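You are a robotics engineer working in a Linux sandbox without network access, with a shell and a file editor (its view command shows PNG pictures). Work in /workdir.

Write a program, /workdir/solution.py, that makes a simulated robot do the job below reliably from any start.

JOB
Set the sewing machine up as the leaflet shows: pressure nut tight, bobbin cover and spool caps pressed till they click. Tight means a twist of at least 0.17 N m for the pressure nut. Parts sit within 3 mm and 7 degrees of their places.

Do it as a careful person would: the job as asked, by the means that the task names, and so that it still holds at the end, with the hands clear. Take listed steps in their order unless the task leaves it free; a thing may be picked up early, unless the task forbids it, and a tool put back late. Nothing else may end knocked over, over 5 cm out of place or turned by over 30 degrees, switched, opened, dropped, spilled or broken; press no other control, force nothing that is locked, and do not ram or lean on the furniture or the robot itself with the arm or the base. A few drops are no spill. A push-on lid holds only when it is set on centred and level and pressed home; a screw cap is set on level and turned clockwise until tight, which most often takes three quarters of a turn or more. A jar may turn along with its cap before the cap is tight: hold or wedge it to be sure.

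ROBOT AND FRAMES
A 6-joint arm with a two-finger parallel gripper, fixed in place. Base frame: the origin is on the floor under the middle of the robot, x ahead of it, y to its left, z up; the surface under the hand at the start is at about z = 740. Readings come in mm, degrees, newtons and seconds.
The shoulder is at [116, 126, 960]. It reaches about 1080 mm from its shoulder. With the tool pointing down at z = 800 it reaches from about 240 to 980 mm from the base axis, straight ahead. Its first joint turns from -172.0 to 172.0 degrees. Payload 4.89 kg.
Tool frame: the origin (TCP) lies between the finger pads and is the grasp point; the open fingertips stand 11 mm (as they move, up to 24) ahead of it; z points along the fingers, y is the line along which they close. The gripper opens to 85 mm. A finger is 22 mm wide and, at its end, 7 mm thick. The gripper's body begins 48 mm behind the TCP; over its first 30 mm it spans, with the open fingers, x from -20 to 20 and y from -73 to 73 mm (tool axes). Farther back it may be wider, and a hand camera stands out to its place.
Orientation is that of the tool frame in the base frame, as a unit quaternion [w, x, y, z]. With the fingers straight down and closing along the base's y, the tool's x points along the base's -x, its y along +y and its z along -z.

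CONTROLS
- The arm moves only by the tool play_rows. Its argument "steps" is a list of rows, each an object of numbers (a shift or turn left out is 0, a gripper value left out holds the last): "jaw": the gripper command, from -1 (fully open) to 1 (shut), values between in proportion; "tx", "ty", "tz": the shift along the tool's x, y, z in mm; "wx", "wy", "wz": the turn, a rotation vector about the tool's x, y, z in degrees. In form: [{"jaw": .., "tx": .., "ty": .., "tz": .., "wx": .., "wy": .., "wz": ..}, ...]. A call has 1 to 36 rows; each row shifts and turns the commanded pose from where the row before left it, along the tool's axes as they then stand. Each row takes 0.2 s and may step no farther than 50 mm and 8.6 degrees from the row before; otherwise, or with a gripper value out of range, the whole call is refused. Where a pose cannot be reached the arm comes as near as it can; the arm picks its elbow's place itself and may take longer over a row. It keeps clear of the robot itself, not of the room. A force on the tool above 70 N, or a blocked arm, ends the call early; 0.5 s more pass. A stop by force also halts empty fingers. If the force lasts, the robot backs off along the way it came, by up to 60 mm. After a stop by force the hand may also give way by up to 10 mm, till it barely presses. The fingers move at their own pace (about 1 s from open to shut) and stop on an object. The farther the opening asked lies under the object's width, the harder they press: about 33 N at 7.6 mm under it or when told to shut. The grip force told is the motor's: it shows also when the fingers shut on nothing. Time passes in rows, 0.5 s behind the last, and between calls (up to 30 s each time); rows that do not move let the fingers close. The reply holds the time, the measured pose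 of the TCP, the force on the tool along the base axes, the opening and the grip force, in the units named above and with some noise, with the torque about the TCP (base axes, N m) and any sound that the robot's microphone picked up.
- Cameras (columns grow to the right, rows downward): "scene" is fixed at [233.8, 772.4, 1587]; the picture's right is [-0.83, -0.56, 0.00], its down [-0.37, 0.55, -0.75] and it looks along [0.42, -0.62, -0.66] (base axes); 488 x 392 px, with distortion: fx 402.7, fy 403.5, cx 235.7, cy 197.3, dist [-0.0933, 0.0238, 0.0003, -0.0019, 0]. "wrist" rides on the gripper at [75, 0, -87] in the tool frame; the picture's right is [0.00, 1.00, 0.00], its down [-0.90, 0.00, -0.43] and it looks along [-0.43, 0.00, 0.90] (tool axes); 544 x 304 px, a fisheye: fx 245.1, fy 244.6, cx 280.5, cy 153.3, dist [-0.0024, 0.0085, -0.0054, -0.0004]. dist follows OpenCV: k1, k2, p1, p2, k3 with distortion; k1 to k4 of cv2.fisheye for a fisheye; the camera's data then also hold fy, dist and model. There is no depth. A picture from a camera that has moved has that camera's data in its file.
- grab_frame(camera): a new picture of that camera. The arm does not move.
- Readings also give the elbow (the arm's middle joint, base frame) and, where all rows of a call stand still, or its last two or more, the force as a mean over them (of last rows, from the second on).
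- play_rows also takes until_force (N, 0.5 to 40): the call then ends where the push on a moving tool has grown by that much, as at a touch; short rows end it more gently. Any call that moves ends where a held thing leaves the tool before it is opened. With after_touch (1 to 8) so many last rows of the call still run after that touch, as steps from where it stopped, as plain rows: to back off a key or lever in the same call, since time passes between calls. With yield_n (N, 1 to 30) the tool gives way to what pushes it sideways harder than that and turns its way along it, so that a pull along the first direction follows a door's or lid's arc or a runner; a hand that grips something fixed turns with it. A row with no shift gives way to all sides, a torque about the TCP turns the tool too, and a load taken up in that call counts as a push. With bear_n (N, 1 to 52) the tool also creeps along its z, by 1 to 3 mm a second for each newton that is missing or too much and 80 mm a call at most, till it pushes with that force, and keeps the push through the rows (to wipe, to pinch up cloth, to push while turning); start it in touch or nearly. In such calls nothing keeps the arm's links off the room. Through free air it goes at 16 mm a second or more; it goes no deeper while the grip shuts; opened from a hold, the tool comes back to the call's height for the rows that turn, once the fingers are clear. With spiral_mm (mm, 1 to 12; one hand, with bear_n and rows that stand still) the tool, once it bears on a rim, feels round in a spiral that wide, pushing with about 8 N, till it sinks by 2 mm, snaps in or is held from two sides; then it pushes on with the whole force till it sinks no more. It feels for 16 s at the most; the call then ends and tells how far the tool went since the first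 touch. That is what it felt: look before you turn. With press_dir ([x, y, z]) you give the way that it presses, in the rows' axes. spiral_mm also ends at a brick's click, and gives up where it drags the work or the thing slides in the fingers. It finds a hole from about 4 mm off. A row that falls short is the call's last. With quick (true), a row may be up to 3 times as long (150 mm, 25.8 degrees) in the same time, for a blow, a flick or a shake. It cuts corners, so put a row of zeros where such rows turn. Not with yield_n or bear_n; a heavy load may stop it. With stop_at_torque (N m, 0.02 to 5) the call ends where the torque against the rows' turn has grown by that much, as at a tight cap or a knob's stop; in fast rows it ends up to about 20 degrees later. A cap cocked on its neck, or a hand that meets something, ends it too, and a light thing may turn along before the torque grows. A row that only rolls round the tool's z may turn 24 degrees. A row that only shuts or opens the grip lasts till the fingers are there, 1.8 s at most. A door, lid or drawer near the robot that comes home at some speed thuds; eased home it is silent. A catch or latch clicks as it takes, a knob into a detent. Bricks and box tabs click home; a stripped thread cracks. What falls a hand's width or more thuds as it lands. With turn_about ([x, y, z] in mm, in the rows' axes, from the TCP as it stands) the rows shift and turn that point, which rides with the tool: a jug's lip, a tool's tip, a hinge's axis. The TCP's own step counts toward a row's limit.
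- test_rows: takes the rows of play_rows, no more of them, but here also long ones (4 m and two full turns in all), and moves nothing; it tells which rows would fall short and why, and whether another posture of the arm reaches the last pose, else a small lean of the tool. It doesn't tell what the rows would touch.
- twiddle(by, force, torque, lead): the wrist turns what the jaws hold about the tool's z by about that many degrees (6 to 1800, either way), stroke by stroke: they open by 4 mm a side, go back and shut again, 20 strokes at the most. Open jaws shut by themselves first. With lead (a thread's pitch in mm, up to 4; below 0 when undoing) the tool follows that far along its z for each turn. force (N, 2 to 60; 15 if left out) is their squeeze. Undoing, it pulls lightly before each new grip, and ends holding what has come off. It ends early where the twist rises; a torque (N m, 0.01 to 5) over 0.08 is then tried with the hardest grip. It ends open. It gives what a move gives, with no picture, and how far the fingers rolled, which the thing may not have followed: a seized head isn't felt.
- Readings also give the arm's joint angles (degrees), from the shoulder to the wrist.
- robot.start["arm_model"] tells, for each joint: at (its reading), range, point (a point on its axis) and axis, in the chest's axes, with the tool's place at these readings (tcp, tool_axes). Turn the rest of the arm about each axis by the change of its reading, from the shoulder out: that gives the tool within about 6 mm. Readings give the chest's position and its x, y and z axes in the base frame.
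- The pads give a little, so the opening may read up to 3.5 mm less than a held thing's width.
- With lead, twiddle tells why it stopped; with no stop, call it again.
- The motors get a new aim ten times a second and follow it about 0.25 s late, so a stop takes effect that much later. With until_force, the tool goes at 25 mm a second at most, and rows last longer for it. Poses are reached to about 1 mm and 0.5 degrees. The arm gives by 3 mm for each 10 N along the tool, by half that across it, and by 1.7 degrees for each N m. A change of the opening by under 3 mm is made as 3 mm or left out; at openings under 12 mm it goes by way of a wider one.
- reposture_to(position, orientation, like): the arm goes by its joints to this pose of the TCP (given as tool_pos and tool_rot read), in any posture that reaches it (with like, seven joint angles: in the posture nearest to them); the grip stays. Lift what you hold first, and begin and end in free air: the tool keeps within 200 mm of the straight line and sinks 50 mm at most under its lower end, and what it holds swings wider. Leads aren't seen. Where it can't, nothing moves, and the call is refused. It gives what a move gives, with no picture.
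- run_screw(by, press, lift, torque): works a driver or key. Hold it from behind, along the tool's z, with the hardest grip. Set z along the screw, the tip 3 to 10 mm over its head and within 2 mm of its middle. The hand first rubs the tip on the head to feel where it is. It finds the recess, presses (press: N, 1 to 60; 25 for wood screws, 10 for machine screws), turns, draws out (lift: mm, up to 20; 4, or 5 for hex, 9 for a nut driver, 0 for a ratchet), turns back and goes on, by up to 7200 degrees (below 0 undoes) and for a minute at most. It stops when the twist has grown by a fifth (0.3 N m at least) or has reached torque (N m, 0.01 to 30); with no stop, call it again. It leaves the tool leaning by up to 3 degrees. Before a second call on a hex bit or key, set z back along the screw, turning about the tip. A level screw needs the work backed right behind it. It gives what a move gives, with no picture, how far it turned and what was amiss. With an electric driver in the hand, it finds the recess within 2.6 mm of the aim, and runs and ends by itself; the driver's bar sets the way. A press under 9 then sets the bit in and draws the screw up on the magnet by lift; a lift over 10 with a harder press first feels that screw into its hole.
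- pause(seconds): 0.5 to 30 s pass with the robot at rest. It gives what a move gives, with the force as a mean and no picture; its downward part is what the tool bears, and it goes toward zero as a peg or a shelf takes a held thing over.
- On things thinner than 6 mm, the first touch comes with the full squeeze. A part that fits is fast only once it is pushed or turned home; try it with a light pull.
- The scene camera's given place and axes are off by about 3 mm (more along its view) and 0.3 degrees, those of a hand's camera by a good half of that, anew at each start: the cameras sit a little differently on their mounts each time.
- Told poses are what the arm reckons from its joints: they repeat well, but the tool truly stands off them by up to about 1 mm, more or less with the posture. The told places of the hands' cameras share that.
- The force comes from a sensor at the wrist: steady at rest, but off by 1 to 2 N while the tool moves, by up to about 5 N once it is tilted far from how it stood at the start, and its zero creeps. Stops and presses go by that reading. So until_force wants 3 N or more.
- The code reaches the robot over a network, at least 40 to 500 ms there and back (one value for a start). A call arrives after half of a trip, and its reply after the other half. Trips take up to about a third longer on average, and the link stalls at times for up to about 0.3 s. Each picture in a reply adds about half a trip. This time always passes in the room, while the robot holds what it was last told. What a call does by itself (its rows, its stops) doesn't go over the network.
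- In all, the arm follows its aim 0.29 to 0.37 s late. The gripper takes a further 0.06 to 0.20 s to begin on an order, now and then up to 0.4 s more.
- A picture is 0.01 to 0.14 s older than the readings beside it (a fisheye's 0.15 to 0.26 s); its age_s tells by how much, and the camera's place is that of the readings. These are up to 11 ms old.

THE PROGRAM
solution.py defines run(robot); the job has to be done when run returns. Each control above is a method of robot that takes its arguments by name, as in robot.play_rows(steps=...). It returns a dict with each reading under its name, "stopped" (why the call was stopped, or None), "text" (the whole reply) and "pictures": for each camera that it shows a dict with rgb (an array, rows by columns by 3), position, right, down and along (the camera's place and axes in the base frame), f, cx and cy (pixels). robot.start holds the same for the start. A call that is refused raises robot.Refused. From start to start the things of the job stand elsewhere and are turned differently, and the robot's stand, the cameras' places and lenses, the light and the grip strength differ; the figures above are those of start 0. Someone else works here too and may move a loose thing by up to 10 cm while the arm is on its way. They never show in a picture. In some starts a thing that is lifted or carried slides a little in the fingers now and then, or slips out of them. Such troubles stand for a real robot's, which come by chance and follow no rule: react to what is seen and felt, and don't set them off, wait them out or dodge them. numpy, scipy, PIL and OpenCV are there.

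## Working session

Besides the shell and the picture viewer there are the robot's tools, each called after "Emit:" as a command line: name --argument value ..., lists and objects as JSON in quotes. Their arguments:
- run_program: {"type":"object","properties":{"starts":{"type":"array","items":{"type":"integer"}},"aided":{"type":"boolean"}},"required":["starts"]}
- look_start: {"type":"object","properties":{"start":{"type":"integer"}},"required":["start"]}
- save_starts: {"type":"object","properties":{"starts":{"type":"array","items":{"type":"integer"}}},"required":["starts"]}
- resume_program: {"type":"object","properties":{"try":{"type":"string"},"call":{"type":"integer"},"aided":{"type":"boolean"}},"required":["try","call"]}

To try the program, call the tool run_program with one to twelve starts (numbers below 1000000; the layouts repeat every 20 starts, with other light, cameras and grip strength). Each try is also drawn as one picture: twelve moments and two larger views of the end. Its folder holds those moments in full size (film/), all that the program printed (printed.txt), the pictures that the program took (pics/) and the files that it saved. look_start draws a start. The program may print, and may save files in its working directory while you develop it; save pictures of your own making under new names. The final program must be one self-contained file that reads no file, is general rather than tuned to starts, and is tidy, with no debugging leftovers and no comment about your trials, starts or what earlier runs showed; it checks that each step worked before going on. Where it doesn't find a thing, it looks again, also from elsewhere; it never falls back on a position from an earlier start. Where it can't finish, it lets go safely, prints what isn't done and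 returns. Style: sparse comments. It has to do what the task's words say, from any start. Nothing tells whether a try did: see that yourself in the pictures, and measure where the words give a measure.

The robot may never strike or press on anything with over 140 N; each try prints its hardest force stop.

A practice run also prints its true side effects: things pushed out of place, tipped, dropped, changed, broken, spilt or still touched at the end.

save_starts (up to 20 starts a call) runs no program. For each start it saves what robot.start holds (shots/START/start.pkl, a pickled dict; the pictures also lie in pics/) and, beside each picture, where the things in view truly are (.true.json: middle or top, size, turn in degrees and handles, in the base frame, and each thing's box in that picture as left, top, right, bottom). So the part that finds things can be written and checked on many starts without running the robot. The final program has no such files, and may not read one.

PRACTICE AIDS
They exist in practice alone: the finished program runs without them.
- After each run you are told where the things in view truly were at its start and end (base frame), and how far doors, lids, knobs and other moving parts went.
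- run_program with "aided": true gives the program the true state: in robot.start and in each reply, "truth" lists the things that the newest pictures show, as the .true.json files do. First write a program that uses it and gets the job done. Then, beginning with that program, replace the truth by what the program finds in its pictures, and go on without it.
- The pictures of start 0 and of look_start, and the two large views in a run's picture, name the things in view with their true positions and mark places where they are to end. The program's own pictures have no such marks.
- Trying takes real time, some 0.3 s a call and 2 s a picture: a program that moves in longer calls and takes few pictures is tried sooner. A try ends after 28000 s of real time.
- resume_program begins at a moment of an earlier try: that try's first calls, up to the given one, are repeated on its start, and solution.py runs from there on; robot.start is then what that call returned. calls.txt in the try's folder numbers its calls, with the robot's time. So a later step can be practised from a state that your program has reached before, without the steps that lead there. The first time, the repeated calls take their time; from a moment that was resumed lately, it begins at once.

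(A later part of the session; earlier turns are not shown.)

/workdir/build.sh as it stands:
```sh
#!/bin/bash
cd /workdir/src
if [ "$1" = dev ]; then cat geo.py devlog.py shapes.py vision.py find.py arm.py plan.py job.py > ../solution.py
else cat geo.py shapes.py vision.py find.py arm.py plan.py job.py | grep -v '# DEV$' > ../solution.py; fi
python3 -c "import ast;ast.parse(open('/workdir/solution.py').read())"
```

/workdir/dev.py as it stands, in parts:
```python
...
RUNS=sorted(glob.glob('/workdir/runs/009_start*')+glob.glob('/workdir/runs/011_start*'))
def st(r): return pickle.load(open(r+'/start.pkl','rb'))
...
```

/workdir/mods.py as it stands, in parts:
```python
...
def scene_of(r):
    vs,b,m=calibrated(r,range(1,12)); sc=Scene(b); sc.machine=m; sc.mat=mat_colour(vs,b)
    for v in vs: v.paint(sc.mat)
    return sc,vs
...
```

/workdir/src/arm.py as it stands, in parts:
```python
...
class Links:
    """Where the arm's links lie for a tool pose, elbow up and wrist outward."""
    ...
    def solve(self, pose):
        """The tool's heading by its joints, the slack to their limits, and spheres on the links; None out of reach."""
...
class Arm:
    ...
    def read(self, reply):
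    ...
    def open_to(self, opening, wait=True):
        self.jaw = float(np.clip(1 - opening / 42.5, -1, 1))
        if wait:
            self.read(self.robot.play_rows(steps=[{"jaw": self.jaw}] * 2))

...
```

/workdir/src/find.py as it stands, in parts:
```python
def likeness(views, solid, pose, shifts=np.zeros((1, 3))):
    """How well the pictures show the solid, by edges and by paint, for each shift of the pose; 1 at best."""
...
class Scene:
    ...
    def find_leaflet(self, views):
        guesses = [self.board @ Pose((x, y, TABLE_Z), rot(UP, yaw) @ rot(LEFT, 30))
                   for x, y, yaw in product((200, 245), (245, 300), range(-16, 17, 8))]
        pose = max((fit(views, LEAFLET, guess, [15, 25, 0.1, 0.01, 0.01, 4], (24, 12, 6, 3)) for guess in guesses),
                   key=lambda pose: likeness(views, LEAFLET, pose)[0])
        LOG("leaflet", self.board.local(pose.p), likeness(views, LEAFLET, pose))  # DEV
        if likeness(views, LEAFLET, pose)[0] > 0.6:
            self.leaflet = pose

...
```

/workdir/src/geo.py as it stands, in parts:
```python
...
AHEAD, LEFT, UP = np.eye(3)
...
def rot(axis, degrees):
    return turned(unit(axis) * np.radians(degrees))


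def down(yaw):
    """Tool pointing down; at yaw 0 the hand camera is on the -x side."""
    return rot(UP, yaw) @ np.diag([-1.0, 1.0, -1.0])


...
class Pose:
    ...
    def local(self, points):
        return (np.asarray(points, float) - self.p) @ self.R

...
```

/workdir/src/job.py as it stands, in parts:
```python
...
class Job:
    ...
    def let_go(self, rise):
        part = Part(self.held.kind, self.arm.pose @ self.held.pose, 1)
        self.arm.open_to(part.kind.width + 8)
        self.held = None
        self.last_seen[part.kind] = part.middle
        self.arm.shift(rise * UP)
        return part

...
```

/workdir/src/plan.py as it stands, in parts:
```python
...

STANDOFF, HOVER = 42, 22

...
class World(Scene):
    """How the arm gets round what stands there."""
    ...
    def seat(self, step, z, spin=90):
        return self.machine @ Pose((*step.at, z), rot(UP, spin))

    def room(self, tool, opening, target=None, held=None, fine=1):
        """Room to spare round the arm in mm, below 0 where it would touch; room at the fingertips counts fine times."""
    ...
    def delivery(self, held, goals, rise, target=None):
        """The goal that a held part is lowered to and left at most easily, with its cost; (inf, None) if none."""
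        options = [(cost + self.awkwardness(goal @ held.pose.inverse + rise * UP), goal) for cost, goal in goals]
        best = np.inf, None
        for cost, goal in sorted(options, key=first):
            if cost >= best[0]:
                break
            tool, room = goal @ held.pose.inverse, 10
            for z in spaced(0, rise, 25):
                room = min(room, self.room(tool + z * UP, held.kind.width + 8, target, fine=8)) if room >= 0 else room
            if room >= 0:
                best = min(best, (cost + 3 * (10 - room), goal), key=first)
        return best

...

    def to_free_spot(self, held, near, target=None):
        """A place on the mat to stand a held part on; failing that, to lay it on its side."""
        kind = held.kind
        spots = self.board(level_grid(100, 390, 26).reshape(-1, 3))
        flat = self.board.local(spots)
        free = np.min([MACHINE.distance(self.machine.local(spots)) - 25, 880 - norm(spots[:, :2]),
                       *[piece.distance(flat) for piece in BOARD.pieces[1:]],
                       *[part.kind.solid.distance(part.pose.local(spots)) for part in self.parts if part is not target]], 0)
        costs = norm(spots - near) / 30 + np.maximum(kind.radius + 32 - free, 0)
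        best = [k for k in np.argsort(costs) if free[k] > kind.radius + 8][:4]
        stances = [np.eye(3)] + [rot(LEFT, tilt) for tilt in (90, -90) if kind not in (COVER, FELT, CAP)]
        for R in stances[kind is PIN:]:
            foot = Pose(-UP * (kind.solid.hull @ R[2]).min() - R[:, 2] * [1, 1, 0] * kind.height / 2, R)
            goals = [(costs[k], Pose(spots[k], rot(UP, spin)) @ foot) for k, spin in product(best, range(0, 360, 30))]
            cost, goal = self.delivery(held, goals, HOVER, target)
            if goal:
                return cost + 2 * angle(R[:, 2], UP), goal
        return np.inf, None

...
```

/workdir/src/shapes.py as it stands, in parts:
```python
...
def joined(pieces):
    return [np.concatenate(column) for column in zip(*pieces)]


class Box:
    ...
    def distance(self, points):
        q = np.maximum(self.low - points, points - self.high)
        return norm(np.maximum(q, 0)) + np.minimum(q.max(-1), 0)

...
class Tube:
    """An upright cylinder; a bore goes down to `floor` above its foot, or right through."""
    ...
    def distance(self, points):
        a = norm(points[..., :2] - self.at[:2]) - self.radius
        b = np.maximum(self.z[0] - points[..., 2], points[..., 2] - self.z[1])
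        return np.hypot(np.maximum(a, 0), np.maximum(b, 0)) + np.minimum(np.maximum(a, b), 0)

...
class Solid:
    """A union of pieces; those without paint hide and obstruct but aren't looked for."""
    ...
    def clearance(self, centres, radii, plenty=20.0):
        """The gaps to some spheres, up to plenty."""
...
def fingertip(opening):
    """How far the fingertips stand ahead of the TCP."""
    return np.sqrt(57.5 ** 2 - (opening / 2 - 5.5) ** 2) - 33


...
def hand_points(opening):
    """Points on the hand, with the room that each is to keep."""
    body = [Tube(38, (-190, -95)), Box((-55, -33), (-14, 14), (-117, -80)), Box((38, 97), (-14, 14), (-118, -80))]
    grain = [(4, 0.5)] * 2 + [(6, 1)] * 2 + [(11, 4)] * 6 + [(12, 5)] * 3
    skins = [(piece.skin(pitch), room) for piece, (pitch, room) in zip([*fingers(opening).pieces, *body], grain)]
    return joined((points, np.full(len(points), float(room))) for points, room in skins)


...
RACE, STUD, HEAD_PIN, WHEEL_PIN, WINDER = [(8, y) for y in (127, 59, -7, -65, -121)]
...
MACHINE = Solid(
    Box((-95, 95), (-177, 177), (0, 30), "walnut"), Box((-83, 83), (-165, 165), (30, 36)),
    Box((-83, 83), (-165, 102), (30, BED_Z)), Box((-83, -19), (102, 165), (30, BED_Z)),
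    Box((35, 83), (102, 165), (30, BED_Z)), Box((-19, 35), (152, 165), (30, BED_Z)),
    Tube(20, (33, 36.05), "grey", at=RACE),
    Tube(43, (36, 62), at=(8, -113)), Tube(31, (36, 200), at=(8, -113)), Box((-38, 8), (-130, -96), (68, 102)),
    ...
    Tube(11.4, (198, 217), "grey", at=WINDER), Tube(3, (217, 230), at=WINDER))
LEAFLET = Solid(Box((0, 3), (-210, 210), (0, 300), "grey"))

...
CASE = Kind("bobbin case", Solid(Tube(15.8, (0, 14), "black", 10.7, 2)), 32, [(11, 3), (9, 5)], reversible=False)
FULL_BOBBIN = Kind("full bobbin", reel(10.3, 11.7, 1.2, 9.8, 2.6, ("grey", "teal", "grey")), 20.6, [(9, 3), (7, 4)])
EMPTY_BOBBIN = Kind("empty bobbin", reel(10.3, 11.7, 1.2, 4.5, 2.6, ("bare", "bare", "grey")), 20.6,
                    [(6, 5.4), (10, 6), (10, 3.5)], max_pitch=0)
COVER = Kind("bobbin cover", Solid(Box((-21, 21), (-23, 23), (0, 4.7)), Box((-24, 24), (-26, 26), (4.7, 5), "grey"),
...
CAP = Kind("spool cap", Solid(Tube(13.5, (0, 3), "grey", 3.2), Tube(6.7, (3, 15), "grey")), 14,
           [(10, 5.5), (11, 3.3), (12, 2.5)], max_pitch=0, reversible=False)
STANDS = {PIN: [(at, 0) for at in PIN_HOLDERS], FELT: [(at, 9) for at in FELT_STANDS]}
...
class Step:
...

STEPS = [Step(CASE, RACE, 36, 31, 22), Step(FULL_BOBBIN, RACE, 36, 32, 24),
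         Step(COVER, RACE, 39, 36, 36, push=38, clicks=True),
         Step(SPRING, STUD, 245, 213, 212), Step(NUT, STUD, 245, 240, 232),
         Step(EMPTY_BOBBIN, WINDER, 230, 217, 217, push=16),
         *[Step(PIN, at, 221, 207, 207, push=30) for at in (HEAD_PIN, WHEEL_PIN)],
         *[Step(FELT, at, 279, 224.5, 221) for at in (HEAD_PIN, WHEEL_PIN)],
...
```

```bash
cd /workdir && export OMP_NUM_THREADS=1 OPENBLAS_NUM_THREADS=1 && cat > t_race.py <<'E'
from mods import *
r=RUNS[0]
sc,vs=scene_of(r); s=st(r); w=World(sc.board,Links(s)); w.machine=sc.machine
for step in STEPS[:3]:
    kind=step.kind
    for (height,depth) in kind.holds:
        for pitch in 0,6,11,16,20:
            R = down(0) @ rot(LEFT, -pitch)
            grip = Pose(height * UP - (fingertip(kind.width) - depth) * R[:, 2], R)
            out=[]
            for spin in range(0,360,15):
                tool=w.seat(step,step.release,spin)@grip
                pts,keep=hand_points(round(kind.width+8))
                sol=w.links.solve(tool)
                if sol is None: continue
                P_,K_=joined([(tool(pts),keep),sol[2:]])
                q=w.machine.local(P_)
                g=np.array([pc.distance(q)-K_ for pc in MACHINE.pieces])
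                k,i=np.unravel_index(g.argmin(),g.shape)
                out.append((g.min().round(1),spin,int(k),tool.local(P_[i]).round(0).tolist(),round(float(w.room(tool,kind.width+8)),1)))
            print(kind.name,height,depth,pitch,sorted(out,reverse=True)[:2])
E
python3 t_race.py
```

```text
bobbin case 11 3 0 [(np.float64(-5.3), 225, 11, [-20.0, 49.0, -92.0], -5.3), (np.float64(-5.3), 45, 11, [20.0, -49.0, -92.0], -5.3)]
bobbin case 11 3 6 [(np.float64(-0.2), 225, 5, [11.0, -28.0, 23.0], -0.2), (np.float64(-3.2), 270, 11, [-55.0, -14.0, -80.0], -3.2)]
bobbin case 11 3 11 [(np.float64(-1.0), 270, 3, [11.0, -28.0, 23.0], -1.0), (np.float64(-1.2), 315, 5, [11.0, 27.0, 23.0], -1.2)]
bobbin case 11 3 16 [(np.float64(-1.0), 270, 3, [7.0, -28.0, 23.0], -1.0), (np.float64(-2.0), 315, 5, [11.0, 28.0, 23.0], -2.0)]
bobbin case 11 3 20 [(np.float64(-1.0), 270, 4, [11.0, 28.0, 23.0], -1.0), (np.float64(-1.7), 315, 5, [11.0, 27.0, 23.0], -1.7)]
bobbin case 9 5 0 [(np.float64(-5.3), 225, 11, [-20.0, 49.0, -92.0], -5.3), (np.float64(-5.3), 45, 11, [20.0, -49.0, -92.0], -5.3)]
bobbin case 9 5 6 [(np.float64(-2.4), 225, 5, [11.0, -28.0, 23.0], -2.4), (np.float64(-3.4), 270, 11, [-55.0, 14.0, -80.0], -3.4)]
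bobbin case 9 5 11 [(np.float64(-2.6), 315, 1, [11.0, -24.0, 23.0], -2.6), (np.float64(-2.6), 300, 1, [11.0, 20.0, 23.0], -2.6)]
bobbin case 9 5 16 [(np.float64(-3.5), 315, 1, [11.0, -24.0, 23.0], -3.5), (np.float64(-3.5), 300, 1, [11.0, 20.0, 23.0], -3.5)]
bobbin case 9 5 20 [(np.float64(-2.9), 315, 1, [11.0, -28.0, 23.0], -2.9), (np.float64(-2.9), 300, 1, [11.0, 24.0, 23.0], -2.9)]
full bobbin 9 3 0 [(np.float64(-6.0), 225, 11, [-20.0, 48.0, -92.0], -6.0), (np.float64(-6.0), 45, 11, [20.0, -48.0, -92.0], -6.0)]
full bobbin 9 3 6 [(np.float64(-0.3), 225, 11, [-20.0, 49.0, -39.0], -0.3), (np.float64(-3.1), 270, 11, [-55.0, -14.0, -80.0], -3.1)]
full bobbin 9 3 11 [(np.float64(-0.1), 315, 6, [11.0, 15.0, 24.0], -0.1), (np.float64(-0.1), 300, 6, [11.0, -14.0, 24.0], -0.1)]
full bobbin 9 3 16 [(np.float64(-1.0), 315, 6, [11.0, 15.0, 24.0], -1.0), (np.float64(-1.0), 300, 6, [11.0, -14.0, 24.0], -1.0)]
full bobbin 9 3 20 [(np.float64(-1.7), 315, 6, [11.0, 15.0, 24.0], -1.7), (np.float64(-1.7), 300, 6, [11.0, 15.0, 24.0], -1.7)]
full bobbin 7 4 0 [(np.float64(-6.0), 225, 11, [-20.0, 48.0, -92.0], -6.0), (np.float64(-6.0), 45, 11, [20.0, -48.0, -92.0], -6.0)]
full bobbin 7 4 6 [(np.float64(-2.1), 225, 1, [11.0, -18.0, 24.0], -2.1), (np.float64(-3.2), 270, 11, [-55.0, -5.0, -80.0], -3.2)]
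full bobbin 7 4 11 [(np.float64(-3.0), 315, 1, [11.0, -18.0, 24.0], -3.0), (np.float64(-3.0), 300, 1, [11.0, -14.0, 24.0], -3.0)]
full bobbin 7 4 16 [(np.float64(-3.1), 315, 1, [11.0, 18.0, 24.0], -3.1), (np.float64(-3.1), 300, 1, [11.0, -18.0, 24.0], -3.1)]
full bobbin 7 4 20 [(np.float64(-3.3), 330, 1, [7.0, -18.0, 24.0], -3.3), (np.float64(-3.3), 315, 1, [7.0, -22.0, 24.0], -3.3)]
bobbin cover 10 4 0 [(np.float64(-5.7), 225, 11, [-20.0, 49.0, -55.0], -5.7), (np.float64(-5.7), 45, 11, [20.0, -49.0, -55.0], -5.7)]
bobbin cover 10 4 6 [(np.float64(-0.2), 225, 11, [-55.0, 14.0, -80.0], -0.2), (np.float64(-3.2), 270, 11, [-55.0, -5.0, -80.0], -3.2)]
bobbin cover 10 4 11 [(np.float64(2.8), 270, 4, [11.0, 24.0, 23.0], 2.8), (np.float64(1.7), 300, 3, [11.0, -25.0, 23.0], 1.7)]
bobbin cover 10 4 16 [(np.float64(2.3), 270, 4, [11.0, 24.0, 23.0], 2.3), (np.float64(1.1), 300, 3, [11.0, -24.0, 23.0], 1.1)]
bobbin cover 10 4 20 [(np.float64(2.1), 270, 4, [11.0, 25.0, 23.0], 2.1), (np.float64(0.8), 315, 5, [11.0, 25.0, 23.0], 0.8)]
bobbin cover 11 3 0 [(np.float64(-5.7), 225, 11, [-20.0, 49.0, -55.0], -5.7), (np.float64(-5.7), 45, 11, [20.0, -49.0, -55.0], -5.7)]
bobbin cover 11 3 6 [(np.float64(-0.1), 225, 11, [-55.0, 14.0, -80.0], -0.1), (np.float64(-3.1), 270, 11, [-55.0, 14.0, -80.0], -3.1)]
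bobbin cover 11 3 11 [(np.float64(4.3), 270, 4, [11.0, 24.0, 23.0], 4.3), (np.float64(3.7), 300, 3, [11.0, -25.0, 23.0], 3.7)]
bobbin cover 11 3 16 [(np.float64(3.6), 270, 4, [11.0, 24.0, 23.0], 3.6), (np.float64(2.8), 315, 5, [11.0, 25.0, 23.0], 2.8)]
bobbin cover 11 3 20 [(np.float64(3.1), 270, 4, [11.0, 25.0, 23.0], 3.1), (np.float64(2.2), 315, 5, [11.0, 25.0, 23.0], 2.2)]
bobbin cover 11.5 2 0 [(np.float64(-5.7), 225, 11, [-20.0, 49.0, -55.0], -5.7), (np.float64(-5.7), 45, 11, [20.0, -49.0, -55.0], -5.7)]
bobbin cover 11.5 2 6 [(np.float64(-0.0), 225, 11, [-55.0, 14.0, -80.0], -0.0), (np.float64(-3.0), 270, 11, [-55.0, -14.0, -80.0], -3.0)]
bobbin cover 11.5 2 11 [(np.float64(5.6), 270, 4, [11.0, 24.0, 23.0], 5.6), (np.float64(4.1), 300, 11, [-55.0, -14.0, -80.0], 4.1)]
bobbin cover 11.5 2 16 [(np.float64(4.8), 270, 4, [11.0, 24.0, 23.0], 4.8), (np.float64(4.2), 315, 5, [11.0, 25.0, 23.0], 4.2)]
bobbin cover 11.5 2 20 [(np.float64(4.2), 270, 4, [11.0, 25.0, 23.0], 4.2), (np.float64(3.6), 300, 3, [11.0, -24.0, 23.0], 3.6)]
```

View /workdir/start0/pics/000_scene.png

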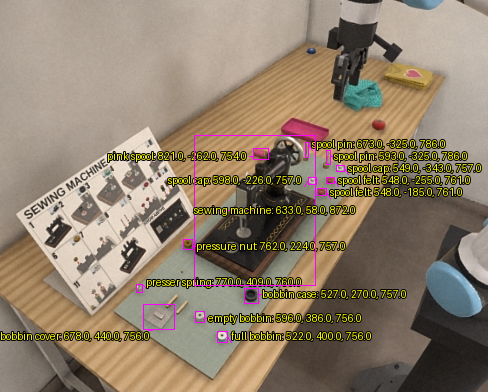

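```bash
cd /workdir && export OMP_NUM_THREADS=1 OPENBLAS_NUM_THREADS=1 && python3 - <<'E'
import re
def sub(f,a,b,n=1):
    s=open(f).read(); assert s.count(a)>=1,(f,a); open(f,'w').write(s.replace(a,b) if n==0 else s.replace(a,b,n))
open('ed.py','w').write('''def sub(f,a,b,n=1):
    f='/workdir/src/'+f+'.py'; s=open(f).read(); assert s.count(a)>=1,(f,a); assert n==0 or s.count(a)==n,(f,a,s.count(a)); open(f,'w').write(s.replace(a,b))
''')
from ed import sub
sub('plan','STANDOFF, HOVER = 42, 22','STANDOFF, HOVER, LOOSE = 42, 22, 5')
sub('plan','held.kind.width + 8, target','held.kind.width + LOOSE, target')
sub('job','self.arm.open_to(part.kind.width + 8)','self.arm.open_to(part.kind.width + LOOSE)')
sub('shapes','Step(CASE, RACE, 36, 31, 22), Step(FULL_BOBBIN, RACE, 36, 32, 24)','Step(CASE, RACE, 36, 31.5, 22), Step(FULL_BOBBIN, RACE, 36, 32.5, 24)')
sub('shapes','[(9, 3), (7, 4)]','[(9, 2.6), (7, 4)]')
sub('shapes','[(6, 5.4), (10, 6), (10, 3.5)], max_pitch=0)','[(6, 5.4), (10, 6), (10, 3.5)])')
sub('shapes','(12, 2.5)], max_pitch=0, rev','(12, 2.5)], rev')
sub('plan','''        best = [k for k in np.argsort(costs) if free[k] > kind.radius + 8][:4]
''','''        best = list(islice((k for k in np.argsort(costs) if free[k] > kind.radius + 8 and self.handy(spots[k])), 4))
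''')
sub('plan','''    def to_free_spot(self''','''    def handy(self, spot):
        """Whether the arm can come straight down on a spot in most headings."""
        solved = [self.links.solve(Pose(spot + 24 * UP, down(yaw))) for yaw in range(0, 360, 90)]
        _, slack, spheres, radii = max(filter(None, solved), key=itemgetter(1), default=(0, 0, None, None))
        return slack > 15 and min(FITTED.clearance(self.machine.local(spheres), radii).min(),
                                  LEAFLET.clearance(self.leaflet.local(spheres), radii).min()) > 12

    def to_free_spot(self''')
sub('shapes','''LEAFLET = Solid(''','''FITTED = Solid(*MACHINE.pieces, *[Tube(15, (221, 284), at=at) for at in (HEAD_PIN, WHEEL_PIN)])
LEAFLET = Solid(''')
sub('find','likeness(views, LEAFLET, pose)[0] > 0.6','likeness(views, LEAFLET, pose)[0] > 0.45')
E
time python3 t_plan.py
```

```text
leaflet [205.27 304.38  -9.96] [0.54] leaflet [258.48 281.38  -9.98] [0.59] leaflet [226.34 236.76  -9.97] [0.59] leaflet [237.57 277.71  -9.97] [0.58] leaflet [225.65 225.17  -9.97] [0.62] leaflet [252.89 298.1   -9.97] [0.61] leaflet [222.65 293.34  -9.97] [0.57] leaflet [222.48 310.48  -9.97] [0.56] leaflet [243.   308.53  -9.97] [0.55] leaflet [236.89 297.42  -9.96] [0.55] leaflet [214.82 284.16  -9.98] [0.54] leaflet [201.58 321.72  -9.98] [0.53] leaflet [201.45 230.43  -9.97] [0.82] leaflet [185.41 241.63  -9.97] [0.81] leaflet [189.27 255.61  -9.96] [0.75] 22 boca(p0 l47)>(p11 l11) fubo(p0 l6)>(p11 l11) boco(p0 l12)>(p11 l11) prsp prnu embo(p20 l20) sppi sppi spfe spfe tesp pisp spca spca 15s
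25 boca(p11 l22)>(p11 l11) fubo(p11 l11) boco>(p11 l11) prsp prnu embo(p20 l20) sppi sppi spfe spfe tesp pisp(p75 l15) spca spca(p20 l20) 13s
26 boca(p11 l11) fubo(p11 l20)>(p11 l11) boco(p11 l11) prsp prnu embo(p20 l16)> sppi sppi spfe spfe tesp pisp spca(p11 l11) spca 12s
23 boca(p11 l30)>(p11 l11) fubo(p11 l11) boco(p11 l11) prsp prnu embo sppi sppi spfe spfe tesp(p11 l11) pisp(p11 l11)!NOROUTE spca spca(p20 l20) 12s
27 boca(p11 l11) fubo(p11 l11) boco(p11 l11) prsp(p11 l11) prnu(p11 l11)> embo sppi sppi spfe spfe tesp pisp spca spca(p11 l19)> 14s
28 boca(p11 l11) fubo(p11 l11) boco(p11 l11) prsp prnu embo sppi sppi spfe spfe tesp pisp spca(p11 l11) spca 11s
29 boca(p20 l20)>(p11 l11) fubo(p11 l11) boco(p0 l8)>(p11 l11) prsp prnu(p20 l20)> embo(p20 l20) sppi sppi spfe spfe tesp pisp spca(p11 l11) spca(p20 l20) 17s
32 boca(p11 l11) fubo(p11 l11) boco(p11 l11) prsp prnu embo sppi sppi spfe spfe tesp pisp(p75 l15) spca spca(p20 l18)> 10s
33 boca(p11 l11) fubo(p0 l10)>(p11 l11) boco(p20 l20)>(p11 l11) prsp? prnu(p20 l20)> embo(p11 l11) sppi sppi spfe spfe tesp(p75 l17) pisp spca(p11 l11) spca 13s
34 boca(p11 l11) fubo(p20 l20)>(p11 l11) boco(p11 l11) prsp prnu embo sppi sppi spfe spfe tesp pisp spca spca 12s
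35 boca(p11 l11) fubo(p11 l11) boco(p11 l11) prsp prnu embo sppi sppi spfe spfe tesp(p90 l7) pisp spca spca!NOPLAN 9s
36 boca(p11 l11) fubo(p11 l24)>(p11 l11) boco(p0 l11)>(p11 l11) prsp prnu embo sppi sppi spfe spfe tesp(p75 l15) pisp spca spca 12s
37 boca(p11 l11) fubo(p11 l11) boco(p0 l19)>(p11 l11) prsp prnu embo sppi sppi spfe spfe tesp pisp(p75 l15) spca spca 10s
38 boca(p20 l27)>(p11 l11) fubo(p11 l11) boco(p11 l11) prsp prnu embo sppi sppi spfe spfe tesp(p11 l11) pisp spca(p0 l27)> spca(p0 l38)> 14s
40 boca(p11 l11) fubo(p11 l11) boco(p11 l11) prsp prnu(p11 l11)> embo sppi sppi spfe spfe tesp pisp(p90 l7) spca spca 13s
real	2m26.747s
user	4m41.487s
sys	0m0.844s
```

```bash
cd /workdir && bash build.sh dev
```

```text
(no output)
```

Emit:
run_program --starts '[28,22]' --aided true

```text
start 28: the program ran to its end; ended at 326 s after 254 calls; force stops 0; side effects: none; picture: runs/012_start28/film.png
truly, at the start (base frame, mm): bobbin case middle [609.0, -288.0, 757.0], turned 26.0 degrees; full bobbin middle [624.0, -526.0, 756.0], turned 98.0 degrees; empty bobbin middle [758.0, -341.0, 756.0], turned -79.0 degrees; presser spring middle [434.0, -362.0, 760.0], turned 107.0 degrees; spool pin middle [246.0, -776.0, 786.0], turned -135.0 degrees; spool felt middle [257.0, -589.0, 761.0], turned -135.0 degrees; teal spool middle [371.0, -783.0, 771.0], turned 141.0 degrees; spool pin middle [190.0, -720.0, 786.0], turned -135.0 degrees; spool felt middle [207.0, -638.0, 761.0], turned -135.0 degrees; pink spool middle [180.0, -773.0, 771.0], turned 74.0 degrees; bobbin cover middle [827.0, -223.0, 756.0], turned 48.0 degrees; pressure nut middle [506.0, -280.0, 757.0], turned -81.0 degrees; spool cap middle [326.0, -685.0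, 757.0], turned 58.0 degrees; spool cap middle [325.0, -822.0, 757.0], turned -20.0 degrees
truly, at the end (base frame, mm): bobbin case middle [586.0, -392.0, 779.0], turned -140.0 degrees; full bobbin middle [585.0, -392.0, 780.0], turned -178.0 degrees; empty bobbin middle [758.0, -341.0, 756.0], turned -79.0 degrees; presser spring middle [434.0, -362.0, 760.0], turned 107.0 degrees; spool pin middle [246.0, -776.0, 786.0], turned -135.0 degrees; spool felt middle [257.0, -589.0, 761.0], turned -135.0 degrees; teal spool middle [371.0, -783.0, 771.0], turned 141.0 degrees; spool pin middle [190.0, -720.0, 786.0], turned -135.0 degrees; spool felt middle [207.0, -638.0, 761.0], turned -135.0 degrees; pink spool middle [180.0, -773.0, 771.0], turned 74.0 degrees; bobbin cover middle [827.0, -223.0, 756.0], turned 48.0 degrees; pressure nut middle [506.0, -280.0, 757.0], turned -81.0 degrees; spool cap middle [326.0, -685.0, 757.0], turned 58.0 degrees; spool cap middle [325.0, -822.0, 757.0], turned -20.0 degrees; sewing machine middle [489.0, -477.0, 872.0], turned -135.0 degrees; sewing machine board middle [490.0, -476.0, 753.0], turned -135.0 degrees
bobbin cover: the bobbin cover didn't stay in one place
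bobbin cover: the bobbin cover didn't stay in one place
bobbin cover: the bobbin cover didn't stay in one place
bobbin cover: the bobbin cover didn't stay in one place
bobbin cover: the bobbin cover didn't stay in one place
bobbin cover: the bobbin cover didn't stay in one place
bobbin cover: the bobbin cover didn't stay in one place
bobbin cover: the bobbin cover didn't stay in one place
Stopped: the bobbin cover couldn't be fitted
Not done: bobbin cover, presser spring, pressure nut, empty bobbin, spool pin, spool pin, spool felt, spool felt, teal spool, pink spool, spool cap, spool cap

start 22: the program ran to its end; ended at 776 s after 308 calls; force stops 0; side effects: none; picture: runs/012_start22/film.png
truly, at the start (base frame, mm): bobbin case middle [528.0, 438.0, 755.0], turned 66.0 degrees; full bobbin middle [540.0, 375.0, 756.0], turned -144.0 degrees; empty bobbin middle [712.0, 320.0, 756.0], turned 139.0 degrees; presser spring middle [720.0, 529.0, 760.0], turned -85.0 degrees; spool felt middle [598.0, -135.0, 761.0], turned -90.0 degrees; teal spool middle [801.0, -160.0, 771.0], turned -136.0 degrees; spool felt middle [598.0, -205.0, 761.0], turned -90.0 degrees; pink spool middle [809.0, -294.0, 771.0], turned 32.0 degrees; bobbin cover middle [687.0, 425.0, 763.0], turned 137.0 degrees; pressure nut middle [598.0, 503.0, 757.0], turned -100.0 degrees; spool cap middle [601.0, -257.0, 757.0], turned -8.0 degrees; spool cap middle [711.0, -150.0, 757.0], turned 167.0 degrees
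truly, at the end (base frame, mm): empty bobbin middle [691.0, -11.0, 973.0], turned 64.0 degrees; spool pin middle [691.0, 103.0, 993.0], turned -61.0 degrees; spool felt middle [598.0, -135.0, 761.0], turned -90.0 degrees; teal spool middle [801.0, -160.0, 771.0], turned -136.0 degrees; spool pin middle [860.0, 43.0, 748.0], turned -93.0 degrees; spool felt middle [598.0, -205.0, 761.0], turned -90.0 degrees; pink spool middle [809.0, -294.0, 771.0], turned 32.0 degrees; bobbin cover middle [691.0, 237.0, 793.0], turned 90.0 degrees; pressure nut middle [691.0, 169.0, 989.0], turned 65.0 degrees; spool cap middle [601.0, -257.0, 757.0], turned -8.0 degrees; spool cap middle [711.0, -150.0, 757.0], turned 167.0 degrees; sewing machine middle [683.0, 108.0, 872.0], turned -90.0 degrees; sewing machine board middle [683.0, 110.0, 753.0], turned -90.0 degrees
spool pin: the arm fell short
spool pin: the spool pin isn't in its place
spool pin: the hand can't get at the spool pin
spool pin: the hand can't get at the spool pin
spool pin: the hand can't get at the spool pin
spool pin: the hand can't get at the spool pin
spool pin: the hand can't get at the spool pin
spool pin: the hand can't get at the spool pin
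Stopped: the spool pin couldn't be fitted
Not done: spool pin, spool felt, spool felt, teal spool, pink spool, spool cap, spool cap
```

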